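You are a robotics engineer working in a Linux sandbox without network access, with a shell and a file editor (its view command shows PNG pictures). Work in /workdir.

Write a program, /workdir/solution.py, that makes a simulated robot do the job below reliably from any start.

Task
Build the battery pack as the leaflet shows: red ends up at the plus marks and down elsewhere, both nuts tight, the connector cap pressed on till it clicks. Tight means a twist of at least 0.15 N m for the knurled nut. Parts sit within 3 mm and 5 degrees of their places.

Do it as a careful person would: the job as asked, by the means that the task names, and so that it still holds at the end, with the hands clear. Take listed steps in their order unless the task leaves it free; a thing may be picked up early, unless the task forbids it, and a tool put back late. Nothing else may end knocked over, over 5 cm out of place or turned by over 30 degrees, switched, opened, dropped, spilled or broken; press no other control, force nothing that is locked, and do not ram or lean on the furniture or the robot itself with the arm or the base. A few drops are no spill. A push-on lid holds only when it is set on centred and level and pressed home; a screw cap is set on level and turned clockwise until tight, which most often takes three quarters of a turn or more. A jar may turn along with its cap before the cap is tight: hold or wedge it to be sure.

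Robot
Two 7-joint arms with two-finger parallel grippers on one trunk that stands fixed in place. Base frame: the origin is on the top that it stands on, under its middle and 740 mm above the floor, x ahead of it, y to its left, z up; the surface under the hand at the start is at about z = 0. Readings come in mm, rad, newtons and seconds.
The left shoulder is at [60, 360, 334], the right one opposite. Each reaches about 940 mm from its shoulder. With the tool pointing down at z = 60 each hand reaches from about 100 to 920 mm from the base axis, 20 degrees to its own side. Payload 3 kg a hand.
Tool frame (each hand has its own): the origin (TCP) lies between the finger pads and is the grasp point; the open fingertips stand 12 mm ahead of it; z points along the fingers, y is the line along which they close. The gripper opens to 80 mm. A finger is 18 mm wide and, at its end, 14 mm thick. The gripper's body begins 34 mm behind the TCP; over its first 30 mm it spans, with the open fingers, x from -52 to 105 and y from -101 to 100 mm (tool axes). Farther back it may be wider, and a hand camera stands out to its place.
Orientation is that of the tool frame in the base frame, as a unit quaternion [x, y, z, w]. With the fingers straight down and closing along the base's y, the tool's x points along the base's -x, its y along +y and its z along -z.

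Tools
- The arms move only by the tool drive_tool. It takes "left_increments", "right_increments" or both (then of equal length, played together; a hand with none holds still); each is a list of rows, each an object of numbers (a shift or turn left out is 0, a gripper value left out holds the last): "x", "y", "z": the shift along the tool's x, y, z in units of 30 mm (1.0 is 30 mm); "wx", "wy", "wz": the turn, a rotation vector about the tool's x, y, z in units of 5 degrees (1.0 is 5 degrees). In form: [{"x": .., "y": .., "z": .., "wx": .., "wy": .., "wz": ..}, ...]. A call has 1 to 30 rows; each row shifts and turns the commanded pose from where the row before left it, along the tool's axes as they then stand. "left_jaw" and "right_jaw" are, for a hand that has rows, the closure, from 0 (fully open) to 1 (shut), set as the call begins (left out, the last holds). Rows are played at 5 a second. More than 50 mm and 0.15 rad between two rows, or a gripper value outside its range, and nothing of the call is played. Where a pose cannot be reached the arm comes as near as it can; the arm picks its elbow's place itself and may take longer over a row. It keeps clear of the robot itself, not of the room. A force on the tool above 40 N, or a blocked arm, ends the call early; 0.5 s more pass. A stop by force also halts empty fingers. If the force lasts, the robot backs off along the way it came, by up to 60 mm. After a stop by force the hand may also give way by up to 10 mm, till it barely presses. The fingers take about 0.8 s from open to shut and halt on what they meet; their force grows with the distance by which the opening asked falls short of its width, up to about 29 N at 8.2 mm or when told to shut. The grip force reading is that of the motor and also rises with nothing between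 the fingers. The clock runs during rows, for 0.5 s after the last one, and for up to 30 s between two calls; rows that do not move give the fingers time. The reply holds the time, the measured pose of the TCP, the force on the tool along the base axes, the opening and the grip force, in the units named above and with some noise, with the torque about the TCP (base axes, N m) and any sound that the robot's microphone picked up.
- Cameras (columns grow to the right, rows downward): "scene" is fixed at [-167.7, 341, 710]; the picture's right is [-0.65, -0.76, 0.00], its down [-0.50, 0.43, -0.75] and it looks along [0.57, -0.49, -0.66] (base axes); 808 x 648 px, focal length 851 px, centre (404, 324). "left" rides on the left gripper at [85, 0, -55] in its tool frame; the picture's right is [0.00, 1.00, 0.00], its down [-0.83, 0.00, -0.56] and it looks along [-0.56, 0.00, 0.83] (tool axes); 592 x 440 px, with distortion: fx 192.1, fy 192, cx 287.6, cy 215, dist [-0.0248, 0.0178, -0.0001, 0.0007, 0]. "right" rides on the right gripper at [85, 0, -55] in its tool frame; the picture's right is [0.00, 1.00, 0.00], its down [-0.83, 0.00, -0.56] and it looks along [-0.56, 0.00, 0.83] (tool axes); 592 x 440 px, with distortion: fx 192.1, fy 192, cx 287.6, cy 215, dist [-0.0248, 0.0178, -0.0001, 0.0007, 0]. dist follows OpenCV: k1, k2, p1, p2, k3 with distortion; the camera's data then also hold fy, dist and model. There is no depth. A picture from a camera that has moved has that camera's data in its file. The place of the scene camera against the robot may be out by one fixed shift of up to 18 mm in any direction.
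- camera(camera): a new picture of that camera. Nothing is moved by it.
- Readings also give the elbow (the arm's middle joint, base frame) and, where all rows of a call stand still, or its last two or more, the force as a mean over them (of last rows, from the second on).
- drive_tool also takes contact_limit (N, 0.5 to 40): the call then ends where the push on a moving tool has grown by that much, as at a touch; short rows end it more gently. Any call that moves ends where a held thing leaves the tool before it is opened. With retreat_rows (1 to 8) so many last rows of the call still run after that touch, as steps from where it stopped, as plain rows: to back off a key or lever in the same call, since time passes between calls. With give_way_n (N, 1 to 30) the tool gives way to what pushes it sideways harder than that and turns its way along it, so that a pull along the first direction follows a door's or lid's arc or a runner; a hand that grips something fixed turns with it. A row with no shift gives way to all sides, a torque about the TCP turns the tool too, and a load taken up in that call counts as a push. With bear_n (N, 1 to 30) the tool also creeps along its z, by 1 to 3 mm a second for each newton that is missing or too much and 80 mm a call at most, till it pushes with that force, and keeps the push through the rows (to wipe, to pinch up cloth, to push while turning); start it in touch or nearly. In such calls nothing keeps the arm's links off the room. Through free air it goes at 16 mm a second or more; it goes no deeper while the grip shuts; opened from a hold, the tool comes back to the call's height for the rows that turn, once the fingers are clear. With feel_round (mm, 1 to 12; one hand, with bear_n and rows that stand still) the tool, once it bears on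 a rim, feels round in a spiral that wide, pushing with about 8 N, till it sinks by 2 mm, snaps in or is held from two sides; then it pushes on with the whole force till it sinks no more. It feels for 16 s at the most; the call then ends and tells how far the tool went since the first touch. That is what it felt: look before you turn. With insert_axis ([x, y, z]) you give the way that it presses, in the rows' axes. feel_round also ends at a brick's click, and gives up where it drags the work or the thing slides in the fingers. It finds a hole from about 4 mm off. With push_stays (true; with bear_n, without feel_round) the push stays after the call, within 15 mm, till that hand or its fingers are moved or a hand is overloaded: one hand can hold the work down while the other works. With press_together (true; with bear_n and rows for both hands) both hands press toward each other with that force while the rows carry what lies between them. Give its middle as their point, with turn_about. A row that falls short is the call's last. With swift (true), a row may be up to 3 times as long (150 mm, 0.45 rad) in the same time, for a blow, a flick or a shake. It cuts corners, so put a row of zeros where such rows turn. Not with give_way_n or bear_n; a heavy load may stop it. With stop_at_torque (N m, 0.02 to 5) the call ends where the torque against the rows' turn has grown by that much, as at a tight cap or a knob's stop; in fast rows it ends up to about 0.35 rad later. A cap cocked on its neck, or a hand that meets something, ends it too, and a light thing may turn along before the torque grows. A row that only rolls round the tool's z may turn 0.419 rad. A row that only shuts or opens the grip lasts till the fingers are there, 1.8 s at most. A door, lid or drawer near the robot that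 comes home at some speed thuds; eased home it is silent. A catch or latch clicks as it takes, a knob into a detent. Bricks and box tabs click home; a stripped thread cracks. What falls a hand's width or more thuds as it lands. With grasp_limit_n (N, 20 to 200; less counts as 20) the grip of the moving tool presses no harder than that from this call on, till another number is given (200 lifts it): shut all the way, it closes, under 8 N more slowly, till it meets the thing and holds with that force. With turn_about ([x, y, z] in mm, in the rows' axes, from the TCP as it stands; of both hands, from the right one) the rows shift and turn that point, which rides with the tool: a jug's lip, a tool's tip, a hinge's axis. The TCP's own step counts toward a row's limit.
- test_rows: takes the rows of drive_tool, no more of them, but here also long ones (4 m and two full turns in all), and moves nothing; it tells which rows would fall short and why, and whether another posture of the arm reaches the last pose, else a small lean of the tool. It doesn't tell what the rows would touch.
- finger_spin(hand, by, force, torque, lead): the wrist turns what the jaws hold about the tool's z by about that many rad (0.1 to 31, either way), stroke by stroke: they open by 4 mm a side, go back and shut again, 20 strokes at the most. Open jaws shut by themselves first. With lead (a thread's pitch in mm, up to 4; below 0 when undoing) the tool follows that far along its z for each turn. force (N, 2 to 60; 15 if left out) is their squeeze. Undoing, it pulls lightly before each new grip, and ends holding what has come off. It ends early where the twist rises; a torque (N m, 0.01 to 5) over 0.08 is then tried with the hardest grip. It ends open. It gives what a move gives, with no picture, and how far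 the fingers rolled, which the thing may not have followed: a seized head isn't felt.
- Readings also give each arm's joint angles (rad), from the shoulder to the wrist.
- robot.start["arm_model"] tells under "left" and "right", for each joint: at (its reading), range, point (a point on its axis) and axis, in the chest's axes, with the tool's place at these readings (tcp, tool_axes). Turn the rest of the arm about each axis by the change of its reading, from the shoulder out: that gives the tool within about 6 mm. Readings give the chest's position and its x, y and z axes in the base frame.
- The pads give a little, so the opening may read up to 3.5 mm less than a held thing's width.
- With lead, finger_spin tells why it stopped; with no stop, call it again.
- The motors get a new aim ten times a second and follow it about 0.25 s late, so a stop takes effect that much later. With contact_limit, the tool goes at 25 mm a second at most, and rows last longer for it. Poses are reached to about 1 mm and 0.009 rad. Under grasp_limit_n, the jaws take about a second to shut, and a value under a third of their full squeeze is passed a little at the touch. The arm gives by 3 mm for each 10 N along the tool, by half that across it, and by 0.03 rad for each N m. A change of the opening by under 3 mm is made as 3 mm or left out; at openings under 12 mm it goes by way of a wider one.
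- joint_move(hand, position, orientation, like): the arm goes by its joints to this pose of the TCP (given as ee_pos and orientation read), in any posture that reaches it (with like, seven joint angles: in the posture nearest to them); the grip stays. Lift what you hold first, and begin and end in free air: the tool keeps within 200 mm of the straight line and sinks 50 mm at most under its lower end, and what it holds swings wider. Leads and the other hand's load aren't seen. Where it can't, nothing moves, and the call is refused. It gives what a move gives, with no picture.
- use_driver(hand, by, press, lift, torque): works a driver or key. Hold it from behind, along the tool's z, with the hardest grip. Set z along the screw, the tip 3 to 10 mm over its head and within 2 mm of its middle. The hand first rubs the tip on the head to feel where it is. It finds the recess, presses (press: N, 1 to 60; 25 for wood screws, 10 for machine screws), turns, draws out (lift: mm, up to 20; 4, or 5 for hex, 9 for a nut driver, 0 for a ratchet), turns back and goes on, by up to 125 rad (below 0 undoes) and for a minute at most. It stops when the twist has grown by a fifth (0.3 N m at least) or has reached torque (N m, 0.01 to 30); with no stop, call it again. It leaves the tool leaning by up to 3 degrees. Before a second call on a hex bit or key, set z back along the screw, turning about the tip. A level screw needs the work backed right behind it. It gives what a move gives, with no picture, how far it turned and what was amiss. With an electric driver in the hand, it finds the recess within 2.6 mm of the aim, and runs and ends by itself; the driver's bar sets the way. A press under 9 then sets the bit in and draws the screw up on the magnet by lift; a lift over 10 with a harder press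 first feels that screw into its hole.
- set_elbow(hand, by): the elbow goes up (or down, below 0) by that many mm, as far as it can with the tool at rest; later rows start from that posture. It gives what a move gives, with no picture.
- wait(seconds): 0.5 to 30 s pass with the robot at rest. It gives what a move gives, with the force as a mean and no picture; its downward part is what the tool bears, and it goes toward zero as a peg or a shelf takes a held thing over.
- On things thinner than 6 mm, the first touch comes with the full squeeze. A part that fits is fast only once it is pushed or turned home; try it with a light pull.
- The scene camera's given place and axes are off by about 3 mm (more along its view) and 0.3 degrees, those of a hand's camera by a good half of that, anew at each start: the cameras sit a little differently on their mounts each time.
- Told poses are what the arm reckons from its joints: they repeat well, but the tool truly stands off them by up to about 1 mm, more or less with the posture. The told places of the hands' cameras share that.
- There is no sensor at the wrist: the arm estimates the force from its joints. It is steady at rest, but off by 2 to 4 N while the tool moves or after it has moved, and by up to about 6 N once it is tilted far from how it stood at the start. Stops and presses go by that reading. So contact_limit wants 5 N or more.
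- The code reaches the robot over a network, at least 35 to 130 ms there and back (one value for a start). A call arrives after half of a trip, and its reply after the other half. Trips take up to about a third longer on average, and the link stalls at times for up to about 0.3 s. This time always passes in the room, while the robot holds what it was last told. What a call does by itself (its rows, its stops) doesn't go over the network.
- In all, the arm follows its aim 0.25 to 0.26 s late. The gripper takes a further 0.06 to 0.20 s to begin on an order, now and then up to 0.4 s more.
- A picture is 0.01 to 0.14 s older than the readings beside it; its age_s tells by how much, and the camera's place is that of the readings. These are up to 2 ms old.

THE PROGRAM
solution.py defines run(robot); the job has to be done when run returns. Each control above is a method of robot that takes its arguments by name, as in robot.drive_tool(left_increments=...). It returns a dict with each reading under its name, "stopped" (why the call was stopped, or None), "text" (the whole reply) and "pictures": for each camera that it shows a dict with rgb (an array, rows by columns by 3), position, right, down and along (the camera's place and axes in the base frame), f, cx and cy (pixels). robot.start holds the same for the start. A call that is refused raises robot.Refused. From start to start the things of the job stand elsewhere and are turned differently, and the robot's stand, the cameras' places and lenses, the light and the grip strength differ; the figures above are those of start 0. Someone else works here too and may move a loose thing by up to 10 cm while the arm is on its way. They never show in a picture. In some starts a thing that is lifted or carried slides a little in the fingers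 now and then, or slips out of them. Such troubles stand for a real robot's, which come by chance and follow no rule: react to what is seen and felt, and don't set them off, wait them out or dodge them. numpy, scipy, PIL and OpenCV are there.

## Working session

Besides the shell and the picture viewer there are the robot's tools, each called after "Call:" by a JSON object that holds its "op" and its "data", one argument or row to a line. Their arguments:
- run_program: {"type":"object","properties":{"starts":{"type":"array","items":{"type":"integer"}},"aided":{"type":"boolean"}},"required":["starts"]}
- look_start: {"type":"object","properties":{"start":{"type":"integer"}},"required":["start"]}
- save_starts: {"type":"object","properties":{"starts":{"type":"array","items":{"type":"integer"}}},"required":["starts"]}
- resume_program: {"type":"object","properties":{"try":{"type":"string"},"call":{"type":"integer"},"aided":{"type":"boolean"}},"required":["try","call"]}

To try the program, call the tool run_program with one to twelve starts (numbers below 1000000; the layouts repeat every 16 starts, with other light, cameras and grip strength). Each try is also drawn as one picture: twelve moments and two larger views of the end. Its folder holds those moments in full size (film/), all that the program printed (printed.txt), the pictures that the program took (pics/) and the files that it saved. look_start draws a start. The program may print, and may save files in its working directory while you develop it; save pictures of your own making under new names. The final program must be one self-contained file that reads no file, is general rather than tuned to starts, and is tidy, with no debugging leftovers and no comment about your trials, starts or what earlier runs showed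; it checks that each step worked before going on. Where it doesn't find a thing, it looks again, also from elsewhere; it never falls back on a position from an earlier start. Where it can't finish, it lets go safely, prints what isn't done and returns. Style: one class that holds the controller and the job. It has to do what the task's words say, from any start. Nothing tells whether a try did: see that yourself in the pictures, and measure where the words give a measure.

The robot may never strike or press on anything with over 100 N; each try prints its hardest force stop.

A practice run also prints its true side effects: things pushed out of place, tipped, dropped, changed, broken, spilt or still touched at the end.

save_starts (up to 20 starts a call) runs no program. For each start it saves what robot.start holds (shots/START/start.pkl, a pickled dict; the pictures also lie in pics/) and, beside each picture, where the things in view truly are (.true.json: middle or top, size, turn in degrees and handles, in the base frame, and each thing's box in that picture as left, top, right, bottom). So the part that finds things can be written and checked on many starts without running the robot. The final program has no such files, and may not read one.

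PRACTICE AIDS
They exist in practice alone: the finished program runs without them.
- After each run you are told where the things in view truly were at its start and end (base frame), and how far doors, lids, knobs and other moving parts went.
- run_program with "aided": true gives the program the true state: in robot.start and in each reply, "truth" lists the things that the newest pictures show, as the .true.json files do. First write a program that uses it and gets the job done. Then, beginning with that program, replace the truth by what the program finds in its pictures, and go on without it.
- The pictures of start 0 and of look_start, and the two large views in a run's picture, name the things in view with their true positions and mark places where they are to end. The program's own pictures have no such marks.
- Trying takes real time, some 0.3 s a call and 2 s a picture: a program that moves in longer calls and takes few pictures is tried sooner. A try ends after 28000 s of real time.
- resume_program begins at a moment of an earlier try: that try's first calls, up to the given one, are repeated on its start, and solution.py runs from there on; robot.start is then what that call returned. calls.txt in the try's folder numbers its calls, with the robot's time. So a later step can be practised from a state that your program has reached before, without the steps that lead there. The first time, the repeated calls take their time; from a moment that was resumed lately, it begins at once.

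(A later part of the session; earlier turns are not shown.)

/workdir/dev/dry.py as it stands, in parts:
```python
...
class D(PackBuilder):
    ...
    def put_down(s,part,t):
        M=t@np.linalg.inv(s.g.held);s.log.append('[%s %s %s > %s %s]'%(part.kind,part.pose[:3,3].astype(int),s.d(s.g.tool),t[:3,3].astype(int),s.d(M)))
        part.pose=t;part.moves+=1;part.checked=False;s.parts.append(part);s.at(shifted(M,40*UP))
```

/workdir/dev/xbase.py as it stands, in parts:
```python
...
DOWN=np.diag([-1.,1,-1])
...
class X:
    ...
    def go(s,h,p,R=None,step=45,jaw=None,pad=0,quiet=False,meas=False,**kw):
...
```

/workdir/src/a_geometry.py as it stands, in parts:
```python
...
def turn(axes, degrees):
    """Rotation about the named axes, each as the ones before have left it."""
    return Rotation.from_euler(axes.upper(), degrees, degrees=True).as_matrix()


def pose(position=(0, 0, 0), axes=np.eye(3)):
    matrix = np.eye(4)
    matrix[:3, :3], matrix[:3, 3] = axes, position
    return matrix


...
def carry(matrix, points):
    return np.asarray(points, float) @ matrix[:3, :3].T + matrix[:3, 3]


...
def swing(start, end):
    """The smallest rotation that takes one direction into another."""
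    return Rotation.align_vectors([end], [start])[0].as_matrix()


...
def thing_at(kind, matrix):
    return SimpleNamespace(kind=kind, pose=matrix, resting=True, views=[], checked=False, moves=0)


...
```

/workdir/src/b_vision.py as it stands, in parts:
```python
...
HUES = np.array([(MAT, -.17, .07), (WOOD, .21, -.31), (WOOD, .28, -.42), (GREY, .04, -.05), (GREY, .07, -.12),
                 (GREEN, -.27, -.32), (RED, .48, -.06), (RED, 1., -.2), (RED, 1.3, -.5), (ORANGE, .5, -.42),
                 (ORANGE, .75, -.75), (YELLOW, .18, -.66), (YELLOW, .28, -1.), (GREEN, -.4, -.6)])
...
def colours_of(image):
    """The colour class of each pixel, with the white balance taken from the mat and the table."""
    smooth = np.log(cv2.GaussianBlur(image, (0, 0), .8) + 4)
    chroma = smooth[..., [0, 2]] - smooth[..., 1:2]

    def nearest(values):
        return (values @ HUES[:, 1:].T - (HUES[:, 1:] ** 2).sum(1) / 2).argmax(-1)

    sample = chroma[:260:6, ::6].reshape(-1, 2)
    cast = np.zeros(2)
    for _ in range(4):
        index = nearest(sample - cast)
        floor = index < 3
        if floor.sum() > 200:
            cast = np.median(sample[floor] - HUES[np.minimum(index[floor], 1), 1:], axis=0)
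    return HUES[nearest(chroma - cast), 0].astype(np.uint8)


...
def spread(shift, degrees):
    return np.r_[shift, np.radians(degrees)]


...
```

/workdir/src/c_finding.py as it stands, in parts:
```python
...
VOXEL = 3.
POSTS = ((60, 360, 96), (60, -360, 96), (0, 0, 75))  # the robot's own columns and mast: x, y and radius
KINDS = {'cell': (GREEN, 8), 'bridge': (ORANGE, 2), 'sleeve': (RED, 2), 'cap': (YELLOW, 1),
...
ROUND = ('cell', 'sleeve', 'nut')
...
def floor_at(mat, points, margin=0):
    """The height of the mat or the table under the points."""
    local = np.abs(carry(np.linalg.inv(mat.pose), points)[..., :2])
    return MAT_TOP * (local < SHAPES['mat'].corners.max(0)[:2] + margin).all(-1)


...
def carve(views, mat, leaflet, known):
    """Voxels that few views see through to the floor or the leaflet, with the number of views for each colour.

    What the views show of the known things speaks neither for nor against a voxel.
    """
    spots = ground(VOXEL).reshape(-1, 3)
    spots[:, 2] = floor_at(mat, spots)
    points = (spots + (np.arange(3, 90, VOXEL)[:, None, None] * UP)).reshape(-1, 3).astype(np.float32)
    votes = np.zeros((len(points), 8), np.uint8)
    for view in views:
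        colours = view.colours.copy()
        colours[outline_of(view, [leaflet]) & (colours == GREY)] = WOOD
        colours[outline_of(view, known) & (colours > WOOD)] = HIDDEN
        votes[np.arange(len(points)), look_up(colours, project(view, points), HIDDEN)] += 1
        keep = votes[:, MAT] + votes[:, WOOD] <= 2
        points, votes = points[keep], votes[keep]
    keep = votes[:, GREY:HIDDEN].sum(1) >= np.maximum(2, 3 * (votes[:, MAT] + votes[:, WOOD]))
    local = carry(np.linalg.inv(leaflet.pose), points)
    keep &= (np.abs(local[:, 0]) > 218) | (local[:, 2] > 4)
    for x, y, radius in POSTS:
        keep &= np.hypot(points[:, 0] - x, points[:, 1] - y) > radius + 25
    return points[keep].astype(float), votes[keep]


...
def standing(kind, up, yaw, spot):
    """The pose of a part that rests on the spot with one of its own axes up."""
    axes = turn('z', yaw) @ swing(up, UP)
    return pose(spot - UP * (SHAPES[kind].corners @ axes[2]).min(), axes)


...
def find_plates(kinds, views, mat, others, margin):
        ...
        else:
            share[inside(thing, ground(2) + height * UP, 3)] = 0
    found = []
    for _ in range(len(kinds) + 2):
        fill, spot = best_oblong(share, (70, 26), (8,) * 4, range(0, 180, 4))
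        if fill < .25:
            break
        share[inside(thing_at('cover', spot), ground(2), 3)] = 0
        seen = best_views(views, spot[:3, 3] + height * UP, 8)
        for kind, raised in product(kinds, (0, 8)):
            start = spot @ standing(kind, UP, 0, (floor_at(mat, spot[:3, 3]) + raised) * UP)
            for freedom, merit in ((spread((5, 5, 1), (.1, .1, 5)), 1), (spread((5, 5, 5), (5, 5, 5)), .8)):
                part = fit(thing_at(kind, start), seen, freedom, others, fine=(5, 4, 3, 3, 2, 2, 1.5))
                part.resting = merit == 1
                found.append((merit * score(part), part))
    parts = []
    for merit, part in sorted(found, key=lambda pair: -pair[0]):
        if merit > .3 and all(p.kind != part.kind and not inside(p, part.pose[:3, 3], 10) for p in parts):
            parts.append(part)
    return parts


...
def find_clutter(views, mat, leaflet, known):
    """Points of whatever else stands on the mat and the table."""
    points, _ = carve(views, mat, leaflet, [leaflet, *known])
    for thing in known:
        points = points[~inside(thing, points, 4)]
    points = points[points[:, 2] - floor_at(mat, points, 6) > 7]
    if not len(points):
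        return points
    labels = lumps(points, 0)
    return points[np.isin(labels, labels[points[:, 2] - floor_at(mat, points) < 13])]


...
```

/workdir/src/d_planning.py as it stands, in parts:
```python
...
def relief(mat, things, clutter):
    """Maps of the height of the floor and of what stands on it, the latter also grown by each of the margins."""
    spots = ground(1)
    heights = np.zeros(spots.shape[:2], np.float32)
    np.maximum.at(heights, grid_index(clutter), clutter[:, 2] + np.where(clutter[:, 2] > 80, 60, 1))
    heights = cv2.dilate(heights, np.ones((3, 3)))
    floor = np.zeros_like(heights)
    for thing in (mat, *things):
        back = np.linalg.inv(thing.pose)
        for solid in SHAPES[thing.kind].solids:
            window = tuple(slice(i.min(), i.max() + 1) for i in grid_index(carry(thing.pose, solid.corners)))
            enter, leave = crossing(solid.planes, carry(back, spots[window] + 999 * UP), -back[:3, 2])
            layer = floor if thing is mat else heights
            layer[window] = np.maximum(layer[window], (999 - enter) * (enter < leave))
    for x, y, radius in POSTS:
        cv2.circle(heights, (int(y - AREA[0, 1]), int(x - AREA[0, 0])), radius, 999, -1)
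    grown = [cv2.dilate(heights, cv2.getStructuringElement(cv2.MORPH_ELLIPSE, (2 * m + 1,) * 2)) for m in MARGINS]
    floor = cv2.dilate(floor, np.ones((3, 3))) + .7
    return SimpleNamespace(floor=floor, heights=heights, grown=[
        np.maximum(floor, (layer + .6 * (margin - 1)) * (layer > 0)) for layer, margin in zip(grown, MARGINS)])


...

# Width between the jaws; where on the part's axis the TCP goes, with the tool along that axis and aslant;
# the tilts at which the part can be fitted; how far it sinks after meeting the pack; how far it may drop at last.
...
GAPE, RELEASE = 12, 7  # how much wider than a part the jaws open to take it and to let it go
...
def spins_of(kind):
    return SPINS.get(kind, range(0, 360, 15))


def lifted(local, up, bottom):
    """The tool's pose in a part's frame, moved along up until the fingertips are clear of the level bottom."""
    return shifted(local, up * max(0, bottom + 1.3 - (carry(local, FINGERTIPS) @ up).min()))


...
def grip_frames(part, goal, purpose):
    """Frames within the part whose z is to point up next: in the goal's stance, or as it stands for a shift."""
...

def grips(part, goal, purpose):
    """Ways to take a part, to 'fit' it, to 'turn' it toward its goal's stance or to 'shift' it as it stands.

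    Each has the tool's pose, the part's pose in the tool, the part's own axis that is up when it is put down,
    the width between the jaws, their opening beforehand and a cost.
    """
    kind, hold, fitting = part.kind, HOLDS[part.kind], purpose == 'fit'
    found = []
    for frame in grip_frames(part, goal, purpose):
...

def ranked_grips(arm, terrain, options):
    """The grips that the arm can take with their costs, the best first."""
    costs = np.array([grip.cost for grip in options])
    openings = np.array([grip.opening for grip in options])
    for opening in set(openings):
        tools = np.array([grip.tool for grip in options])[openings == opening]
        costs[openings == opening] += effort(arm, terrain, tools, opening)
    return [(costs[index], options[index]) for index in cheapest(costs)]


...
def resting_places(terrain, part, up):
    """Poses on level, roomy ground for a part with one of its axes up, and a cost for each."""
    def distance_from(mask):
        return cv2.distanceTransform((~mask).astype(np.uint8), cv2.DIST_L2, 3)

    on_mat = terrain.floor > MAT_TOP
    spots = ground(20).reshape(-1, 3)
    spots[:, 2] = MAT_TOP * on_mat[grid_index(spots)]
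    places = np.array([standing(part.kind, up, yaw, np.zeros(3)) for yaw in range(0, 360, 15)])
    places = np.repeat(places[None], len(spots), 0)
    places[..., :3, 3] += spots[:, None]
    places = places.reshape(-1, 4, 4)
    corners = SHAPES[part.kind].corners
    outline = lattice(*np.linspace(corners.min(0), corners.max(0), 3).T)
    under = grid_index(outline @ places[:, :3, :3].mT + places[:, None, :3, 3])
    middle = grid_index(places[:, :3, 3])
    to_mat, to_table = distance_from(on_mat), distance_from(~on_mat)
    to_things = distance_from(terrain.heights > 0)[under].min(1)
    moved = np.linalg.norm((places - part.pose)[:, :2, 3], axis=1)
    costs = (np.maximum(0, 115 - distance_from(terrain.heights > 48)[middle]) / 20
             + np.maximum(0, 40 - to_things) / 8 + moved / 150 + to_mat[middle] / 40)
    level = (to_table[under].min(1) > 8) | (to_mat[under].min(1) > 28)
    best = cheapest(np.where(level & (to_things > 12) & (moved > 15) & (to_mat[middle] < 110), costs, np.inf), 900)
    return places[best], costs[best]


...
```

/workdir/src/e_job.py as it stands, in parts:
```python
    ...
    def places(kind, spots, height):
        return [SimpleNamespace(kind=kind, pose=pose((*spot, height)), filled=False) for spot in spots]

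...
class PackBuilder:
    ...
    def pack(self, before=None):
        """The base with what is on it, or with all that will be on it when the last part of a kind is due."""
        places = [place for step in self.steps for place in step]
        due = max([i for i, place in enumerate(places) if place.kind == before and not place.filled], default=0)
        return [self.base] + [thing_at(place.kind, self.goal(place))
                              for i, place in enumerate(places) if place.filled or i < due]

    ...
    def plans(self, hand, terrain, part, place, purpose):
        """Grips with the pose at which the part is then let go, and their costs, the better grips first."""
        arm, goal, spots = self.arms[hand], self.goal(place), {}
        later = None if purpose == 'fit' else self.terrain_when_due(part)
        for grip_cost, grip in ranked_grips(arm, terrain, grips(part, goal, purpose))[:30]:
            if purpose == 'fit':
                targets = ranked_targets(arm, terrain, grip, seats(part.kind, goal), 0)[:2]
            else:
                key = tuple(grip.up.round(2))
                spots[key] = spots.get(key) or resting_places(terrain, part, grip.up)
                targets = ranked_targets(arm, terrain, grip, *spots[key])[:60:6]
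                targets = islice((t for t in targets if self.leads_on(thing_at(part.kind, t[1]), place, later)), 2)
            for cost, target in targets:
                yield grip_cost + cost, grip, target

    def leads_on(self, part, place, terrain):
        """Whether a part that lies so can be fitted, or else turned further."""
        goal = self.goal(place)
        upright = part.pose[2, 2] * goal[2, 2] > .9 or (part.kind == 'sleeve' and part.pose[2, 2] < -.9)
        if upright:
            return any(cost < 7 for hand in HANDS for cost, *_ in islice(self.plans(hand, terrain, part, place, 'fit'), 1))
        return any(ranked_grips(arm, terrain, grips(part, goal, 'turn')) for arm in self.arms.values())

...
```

View /workdir/v/a.png

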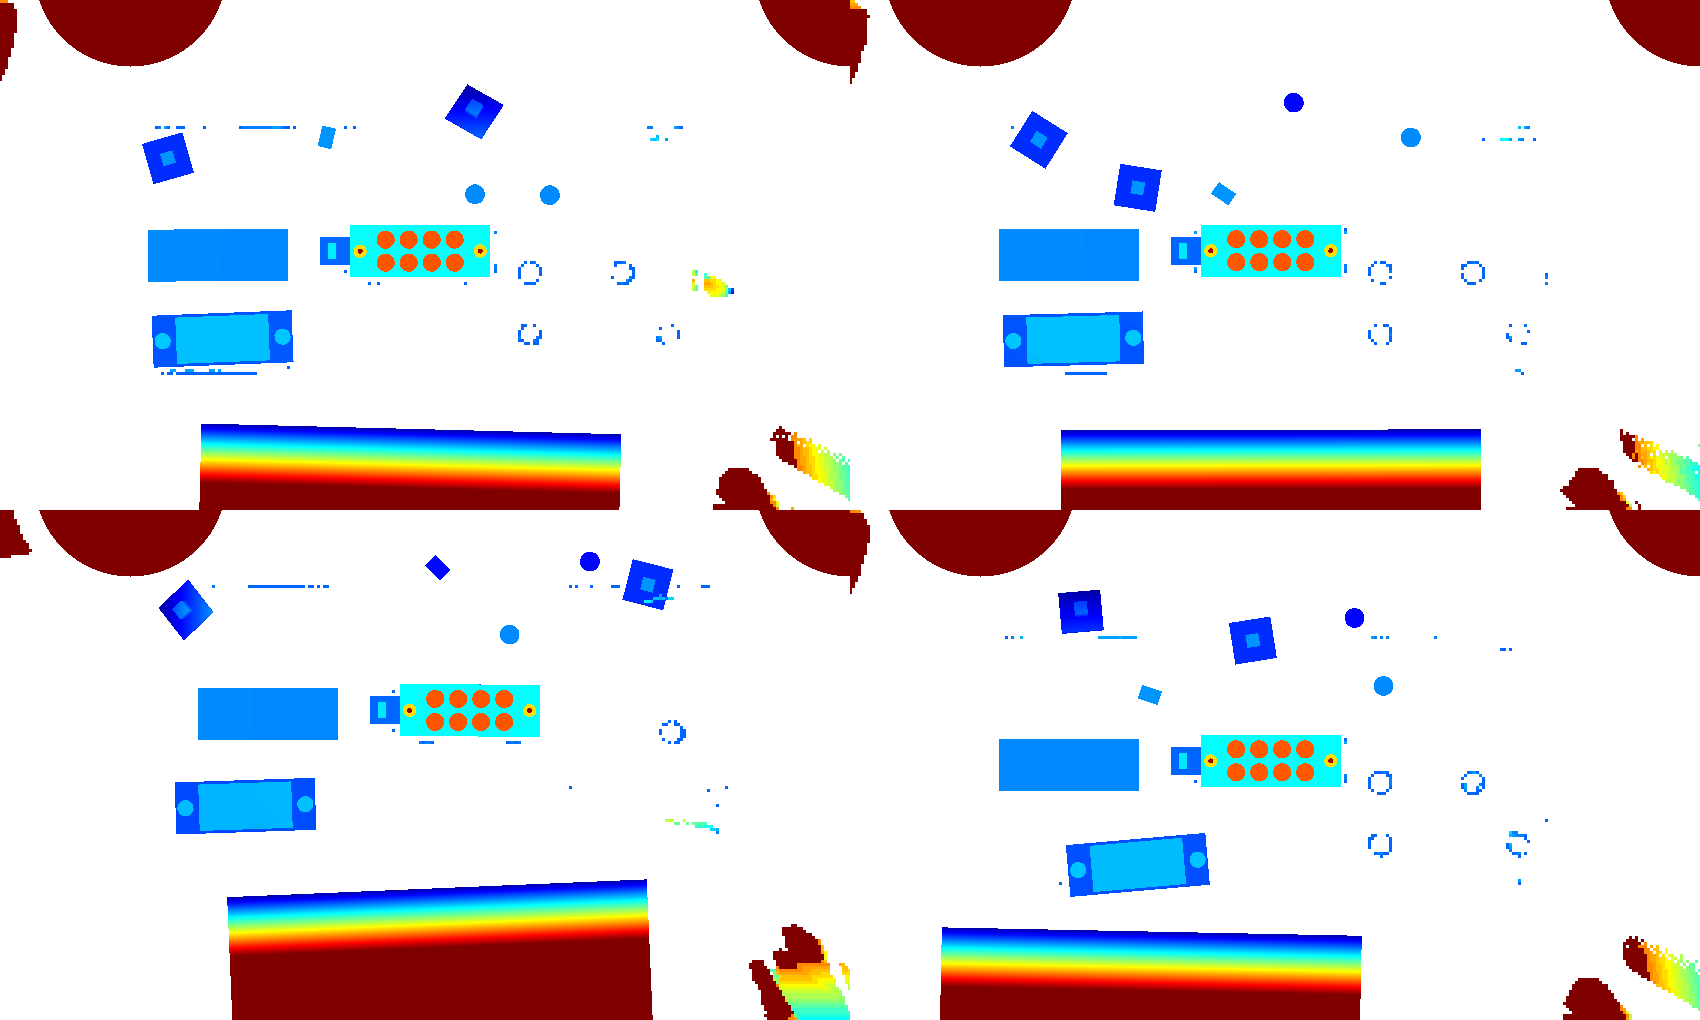

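```bash
cd /workdir; python - <<'E'
b=open('src/b_vision.py').read()
b=b.replace("""    return HUES[nearest(chroma - cast), 0].astype(np.uint8)
""","""    colours = HUES[nearest(chroma - cast), 0].astype(np.uint8)
    near_mat, near_wood = (ndimage.maximum_filter(colours == floor, 5) for floor in (MAT, WOOD))
    colours[(colours == GREY) & near_mat & near_wood] = MAT  # the two blur into grey at the mat's edge
    return colours
""")
open('src/b_vision.py','w').write(b)
c=open('src/c_finding.py').read()
c=c.replace("(0, 0, 75))","(0, 0, 60))").replace("> radius + 25","> 125").replace("for x, y, radius in POSTS:\n        keep","for x, y, _ in POSTS:\n        keep")
c=c.replace("""    points, _ = carve(views, mat, leaflet, [leaflet, *known])
""","""    points, votes = carve(views, mat, leaflet, [leaflet, *known])
    points = points[votes[:, GREY:HIDDEN].sum(1) >= 4]
""")
c=c.replace("""        for kind, raised in product(kinds, (0, 8)):
            start = spot @ standing(kind, UP, 0, (floor_at(mat, spot[:3, 3]) + raised) * UP)
""","""        for kind, raised, yaw in product(kinds, (0, 8), (-2, 0, 2)):
            start = spot @ standing(kind, UP, yaw, (floor_at(mat, spot[:3, 3]) + raised) * UP)
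""").replace("spread((5, 5, 1), (.1, .1, 5))","spread((5, 5, .05), (.02, .02, 5))").replace("fine=(5, 4, 3, 3, 2, 2, 1.5))\n                part.resting","fine=(4, 3, 2, 2, 1.5))\n                part.resting").replace("height * UP, 8)","height * UP, 5)")
open('src/c_finding.py','w').write(c)
d=open('src/d_planning.py').read()
i=d.index("def grips(");j=d.index("def ranked_grips(")
d=d[:i]+'''def grip_points(part, purpose, corners, across, over):
    """Where in its grip frame the TCP may go on a part, and a cost for each."""
    hold, length = HOLDS[part.kind], np.ptp(corners @ across)
    if purpose == 'turn' and part.kind != 'bridge':
        return [(height * (-1 if over else 1) * UP, rank) for rank, height in enumerate(hold.aslant)]
    height = hold.along if purpose == 'fit' or part.kind == 'bridge' else max(0, corners[:, 2].max() - 6)
    offsets = (0,) if length < 50 else (0, -18, 18) if purpose == 'fit' else np.linspace(-1, 1, 5) * (length / 2 - 11)
    return [(height * UP + offset * across, abs(offset) / 15) for offset in offsets]


def grips(part, goal, purpose):
    """Ways to take a part, to 'fit' it, to 'turn' it toward its goal's stance or to 'shift' it as it stands.

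    Each has the tool's pose, the part's pose in the tool, the part's own directions that are up when it is let go
    and once it has settled, the width between the jaws, their opening beforehand and a cost.
    """
    kind, hold, fitting = part.kind, HOLDS[part.kind], purpose == 'fit'
    found = []
    for frame in grip_frames(part, goal, purpose):
        placed = part.pose @ frame
        up_now = placed[2, :3]
        corners = carry(np.linalg.inv(frame), SHAPES[kind].corners)
        by_knob = kind == 'bridge' and frame[2, 2] > .5
        over = purpose == 'turn' and up_now[2] < -.5  # it takes two turns
        spins = spins_of(kind) if fitting or (abs(frame[2, 2]) > .5 and kind != 'cap') else range(0, 360, 90)
        for spin, tilt, short in product(spins, hold.tilts if fitting else range(-150, 151, 5),
                                         {0, hold.short * (purpose == 'turn')}):
            axes = turn('zy', (spin, tilt)) @ DOWN
            across, closing = turn('z', spin).T[:2]
            stance = across * np.sign(tilt) if over else UP
            up = Rotation.from_rotvec(short * np.sign(tilt) * closing, degrees=True).apply(stance)
            slants = np.degrees(np.arccos(np.clip(-axes[:, 2] @ np.c_[up_now, up], -1, 1)))
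            width = hold.width if by_knob else np.ptp(corners @ closing)
            if slants.max() > 63 or abs(closing @ up_now) > (.2 if kind in ROUND else .5) or width > 66:
                continue
            for (point, cost), skew in product(grip_points(part, purpose, corners, across, over),
                                               range(-24, 25, 8) if by_knob and not fitting else (0,)):
                local = pose(point, axes)
                if by_knob:
                    local = lifted(local, UP, SHAPES[kind].solids[0].high)
                elif not (fitting and kind == 'cover' and placed[2, 3] > MAT_TOP + 7):  # on its stand
                    for direction in (up_now, up):
                        local = lifted(local, direction, (corners @ direction).min())
                cost += (slants ** 2).sum() / 1500 + (abs(skew) + short) / 8 + 5 * abs(closing @ up_now)
                found += [SimpleNamespace(tool=placed @ pose(axes=turn('z', skew)) @ local, width=width,
                                          held=np.linalg.inv(frame @ local), up=frame[:3, :3] @ up,
                                          stance=frame[:3, :3] @ stance, opening=round(width + gape + 4 * bool(skew)),
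                                          cost=cost + 2.5 * (gape < GAPE)) for gape in (GAPE, GAPE / 2)]
    return found


def settled(kind, grip, place):
    """A part that has been let go at a place, once it has come to rest."""
    corners = SHAPES[kind].corners
    sunk = (corners @ grip.stance).min() - (corners @ grip.up).min()
    return thing_at(kind, pose(place[:3, 3] - sunk * UP, swing(place[:3, :3] @ grip.stance, UP) @ place[:3, :3]))


'''+d[j:]
i=d.index("# Width between the jaws");j=d.index("SPINS = ")
d=d[:i]+'''def holding(width, along, travel, tilts=(0,), aslant=(0,), short=0, drop=0):
    """How a kind of part is handled.

    width: between the jaws. along, aslant: how far up its axis the TCP goes to fit it and to turn it.
    travel: how far it sinks after it meets the pack. tilts: of the tool, at which it can be fitted.
    short: by how many degrees a turn may fall short. drop: how far over its seat it is let go.
    """
    return SimpleNamespace(width=width, along=along, travel=travel, tilts=tilts, aslant=aslant, short=short, drop=drop)


HOLDS = {'cell': holding(18, 34.5, 10, aslant=(26, 14, 2), drop=11),
         'sleeve': holding(13, 16.5, 63, aslant=(12,), short=8),
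         'collar': holding(52, 3.5, 34),
         'bridge': holding(13, 11.5, 5, tilts=(0, -15, 15)),
         'cover': holding(52, 3, 14),
         'nut': holding(20, 7, 4, short=15, drop=4.5),
         'cap': holding(21, 7.5, 7, tilts=(30, 35, 40, 45), short=15)}
'''+d[j:]
d=d.replace("+ to_mat[middle] / 40)","+ to_mat[middle] / 40\n             + np.maximum(0, 240 - places[:, 0, 3]) / 20)")
open('src/d_planning.py','w').write(d)
e=open('src/e_job.py').read()
e=e.replace("self.leads_on(thing_at(part.kind, t[1]), place, later)","self.leads_on(settled(part.kind, grip, t[1]), place, later)")
open('src/e_job.py','w').write(e)
t=open('dev/t8.py').read()
t=t.replace("part.pose=t;","part.pose=settled(part.kind,s.g,t).pose;")
open('dev/t8.py','w').write(t)
E
cd dev;  sed -n '/^for s in map/q;p' t8.py > dry.py; export OMP_NUM_THREADS=1; (python t3.py 0 1 2 4 > o1.txt &  python t3.py 6 7 8 10 > o2.txt; wait); cat o1.txt o2.txt | grep -o '[a-z]* [0-9./]* e[0-9.]* ![^|]*\|^start [0-9]*\|pass.*' | tr '\n' ' '; (timeout 400 python t8.py 0 1 2 3 8 9 10 11 > o1.txt 2>&1 &  timeout 400 python t8.py 4 5 6 7 12 13 14 15 > o2.txt 2>&1; wait); cat o1.txt o2.txt | sed 's/ cel cel cel cel/ 4c/g; s/  */ /g'
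```

```text
pass 110 17 start 0 cap 0.59/0.83 e0.9 ![ 176. -173.    7.] t0/180 pass 110 16 pass 110 17 start 1 collar 0.47/0.94 e2.6 ![ 427. -268.   24.] t0/0 pass 110 17 start 2 sleeve 0.56/0.56 e3.2 ![348. 274.   6.] t90/90  pass 110 17 start 4 pass 110 17 start 6 pass 110 17 start 7 pass 110 17 start 8 cover 0.45/0.79 e1.7 ![ 344. -274.   25.] t0/0 pass 110 17 start 10 0 16s <l> 4c cel cel cel [cell [514 140 9] 178/9 > [300 100 22] -74/9] [cell [300 100 22] -74/-30 > [280 100 46] -89/59] cel sle sle [collar [ 413 -304 23] -87/-5 > [ 260 -240 24] -90/-5] col [bridge [ 197 -370 7] -144/-25 > [ 260 -300 21] -90/-25] bri [bridge [248 -74 21] -27/-10 > [ 260 -240 21] 0/-10] bri cov nut <r> [nut [195 85 9] 1/-24 > [280 140 22] 89/50] nut [cap [ 175 -173 7] 79/44 > [ 380 -260 22] 135/-29] [cap [ 380 -260 21] 135/39 > [ 380 -280 23] 135/-34] cap(-45/29>-89/30)
1 8s <l> 4c 4c <r> sle sle col <l> bri bri cov nut [nut [283 -15 20] -172/34 > [260 100 21] -97/35] nut cap(-103/29>-89/30)
2 19s <l> cel <r> 4c cel cel [cell [451 -83 22] 0/-12 > [360 140 22] 27/15] [cell [360 140 22] 27/35 > [380 160 46] 87/-55] cel sle [sleeve [347 273 6] -94/-24 > [280 240 29] -149/57] sle col bri <l> [bridge [ 189 -306 18] -133/-16 > [ 380 -260 21] 165/-35] bri cov <r> nut [nut [214 19 20] 137/24 > [240 160 21] 137/25] nut FAIL no cap can be reached [('cap', array([147., -53., 8.]))]
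3 9s <l> [bridge [267 -51 21] -119/0 > [ 260 -260 21] -90/0] <r> 4c 4c sle <l> sle col bri [bridge [ 218 -357 19] 155/-12 > [ 260 -260 21] 105/-35] bri cov nut nut cap(-140/45>-90/45)
8 20s <l> cel <r> 4c cel cel [cell [499 -92 26] 0/-14 > [380 120 22] -4/25] [cell [380 120 22] -4/39 > [400 120 46] 85/-50] cel sle <l> sle col bri bri cov [nut [275 -2 20] -175/30 > [340 120 21] -175/30] nut [nut [179 62 6] -82/40 > [360 120 25] -82/-35] [nut [360 120 23] -82/10 > [380 120 23] -82/10] [nut [380 120 23] -82/39 > [360 120 22] -82/-34] nut [cap [ 189 -116 10] -10/0 > [ 240 -240 24] -15/0] [cap [ 240 -240 24] -15/39 > [ 280 -280 23] -45/-34] cap(45/29>-89/29)
9 15s <l> 4c 4c <r> sle sle col <l> bri bri cov [nut [275 -17 21] 163/24 > [340 120 21] 180/25] nut [nut [181 100 7] -90/40 > [360 120 25] -90/-35] [nut [360 120 23] 180/-10 > [380 120 23] -180/-9] [nut [380 120 23] -90/39 > [360 120 22] -90/-35] nut cap(-140/45>-90/45)
10 19s <l> 4c cel <r> cel cel cel sle [sleeve [191 -6 6] 178/-9 > [240 60 20] 179/-10] [sleeve [240 60 20] 179/45 > [320 180 28] -149/-45] sle [collar [ 421 -112 23] -92/34 > [ 420 -220 24] -90/35] col <l> bri bri cov <r> nut [nut [263 -15 20] 128/20 > [260 100 21] 130/19] nut FAIL no cap can be reached [('cap', array([193., -99., 8.]))]
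11 8s <l> [nut [212 -4 21] -79/10 > [ 340 -340 7] -90/10] <r> 4c 4c sle sle col bri <l> bri cov <r> nut <l> nut cap(-140/45>-90/45)
4 10s <l> 4c cel cel cel [cell [501 5 23] 0/-12 > [420 40 22] -100/15] [cell [420 40 22] -100/34 > [420 60 46] -100/-54] cel sle sle col bri <r> bri <l> cov nut nut [cap [ 236 -138 21] -3/0 > [ 280 -300 21] 0/0] cap(89/29>-90/30)
5 7s <l> 4c 4c sle sle col bri [bridge [ 194 -301 15] -180/-15 > [ 260 -260 21] 89/-39] bri cov nut nut cap(-140/45>-90/45)
6 14s <l> <r> [collar [ 443 -202 23] 95/15 > [ 420 -240 24] 89/14] 4c cel cel [cell [178 66 8] 178/0 > [280 100 22] 179/0] [cell [280 100 22] 179/44 > [280 120 46] 179/-45] cel [cell [502 54 9] 0/0 > [280 100 22] 0/0] [cell [280 100 22] 0/34 > [280 120 46] 90/-54] cel sle sle col <l> bri [bridge [ 189 -259 14] -175/0 > [ 260 -260 21] 179/-19] bri cov nut nut cap(161/34>-89/34)
7 9s <l> [cap [ 283 -116 21] -124/4 > [240 0 21] -120/5] 4c <r> cel cel cel [cell [500 -78 23] 0/-9 > [300 100 22] -46/20] [cell [300 100 22] -46/34 > [280 100 46] -106/-54] cel sle <l> sle col bri bri cov nut nut cap(149/29>-89/30)
12 9s <l> <r> 4c 4c sle sle col <l> bri bri cov [nut [201 95 9] 179/39 > [360 180 22] 180/-34] nut [nut [284 68 21] -175/14 > [360 180 21] -165/15] nut cap(-140/45>-90/45)
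13 60s <l> 4c cel cel cel [cell [169 159 9] 179/44 > [240 140 46] 180/-45] <r> cel sle <l> sle col bri [cover [ 344 -272 25] -89/0 > [ 360 -260 17] -135/0] [cover [ 360 -260 17] -135/0 > [ 380 -260 17] -135/0] [cover [ 380 -260 17] -135/0 > [ 360 -260 17] -135/0] [cover [ 360 -260 17] -135/0 > [ 380 -260 17] -135/0] [cover [ 380 -260 17] -135/0 > [ 360 -260 17] -135/0] [cover [ 360 -260 17] -135/0 > [ 380 -260 17] -135/0] [cover [ 380 -260 17] -135/0 > [ 360 -260 17] -135/0] [cover [ 360 -260 17] -135/0 > [ 380 -260 17] -135/0] [cover [ 380 -260 17] -135/0 > [ 360 -260 17] -135/0] [cover [ 360 -260 17] -135/0 > [ 380 -260 17] -135/0] [cover [ 380 -260 17] -135/0 > [ 360 -260 17] -135/0] [cover [ 360 -260 17] -135/0 > [ 380 -260 17] -135/0] [cover [ 380 -260 17] -135/0 > [ 360 -260 17] -135/0] [cover [ 360 -260 17] -135/0 > [ 380 -260 17] -135/0] [cover [ 380 -260 17] -135/0 > [ 360 -260 17] -135/0] [cover [ 360 -260 17] -135/0 > [ 380 -260 17] -135/0] [cover [ 380 -260 17] -135/0 > [ 360 -260 17] -135/0] [cover [ 360 -260 17] -135/0 > [ 380 -260 17] -135/0] [cover [ 380 -260 17] -135/0 > [ 360 -260 17] -135/0] cov nut [nut [267 -37 21] -40/-14 > [ 240 -240 21] -45/-14] nut cap(-140/45>-90/45)
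14 8s <l> 4c 4c <r> sle sle col <l> bri [bridge [ 196 -295 17] -134/-26 > [420 100 21] -135/-40] bri cov <r> nut nut <l> cap(-140/45>-90/45)
15 10s <l> [bridge [ 276 -118 21] -103/-5 > [ 260 -220 21] -90/-5] 4c 4c sle [sleeve [193 98 6] 179/39 > [360 120 29] 180/-41] sle col bri bri cov nut [nut [279 -43 21] -158/40 > [240 100 21] -120/40] nut cap(-140/45>-90/45)
```

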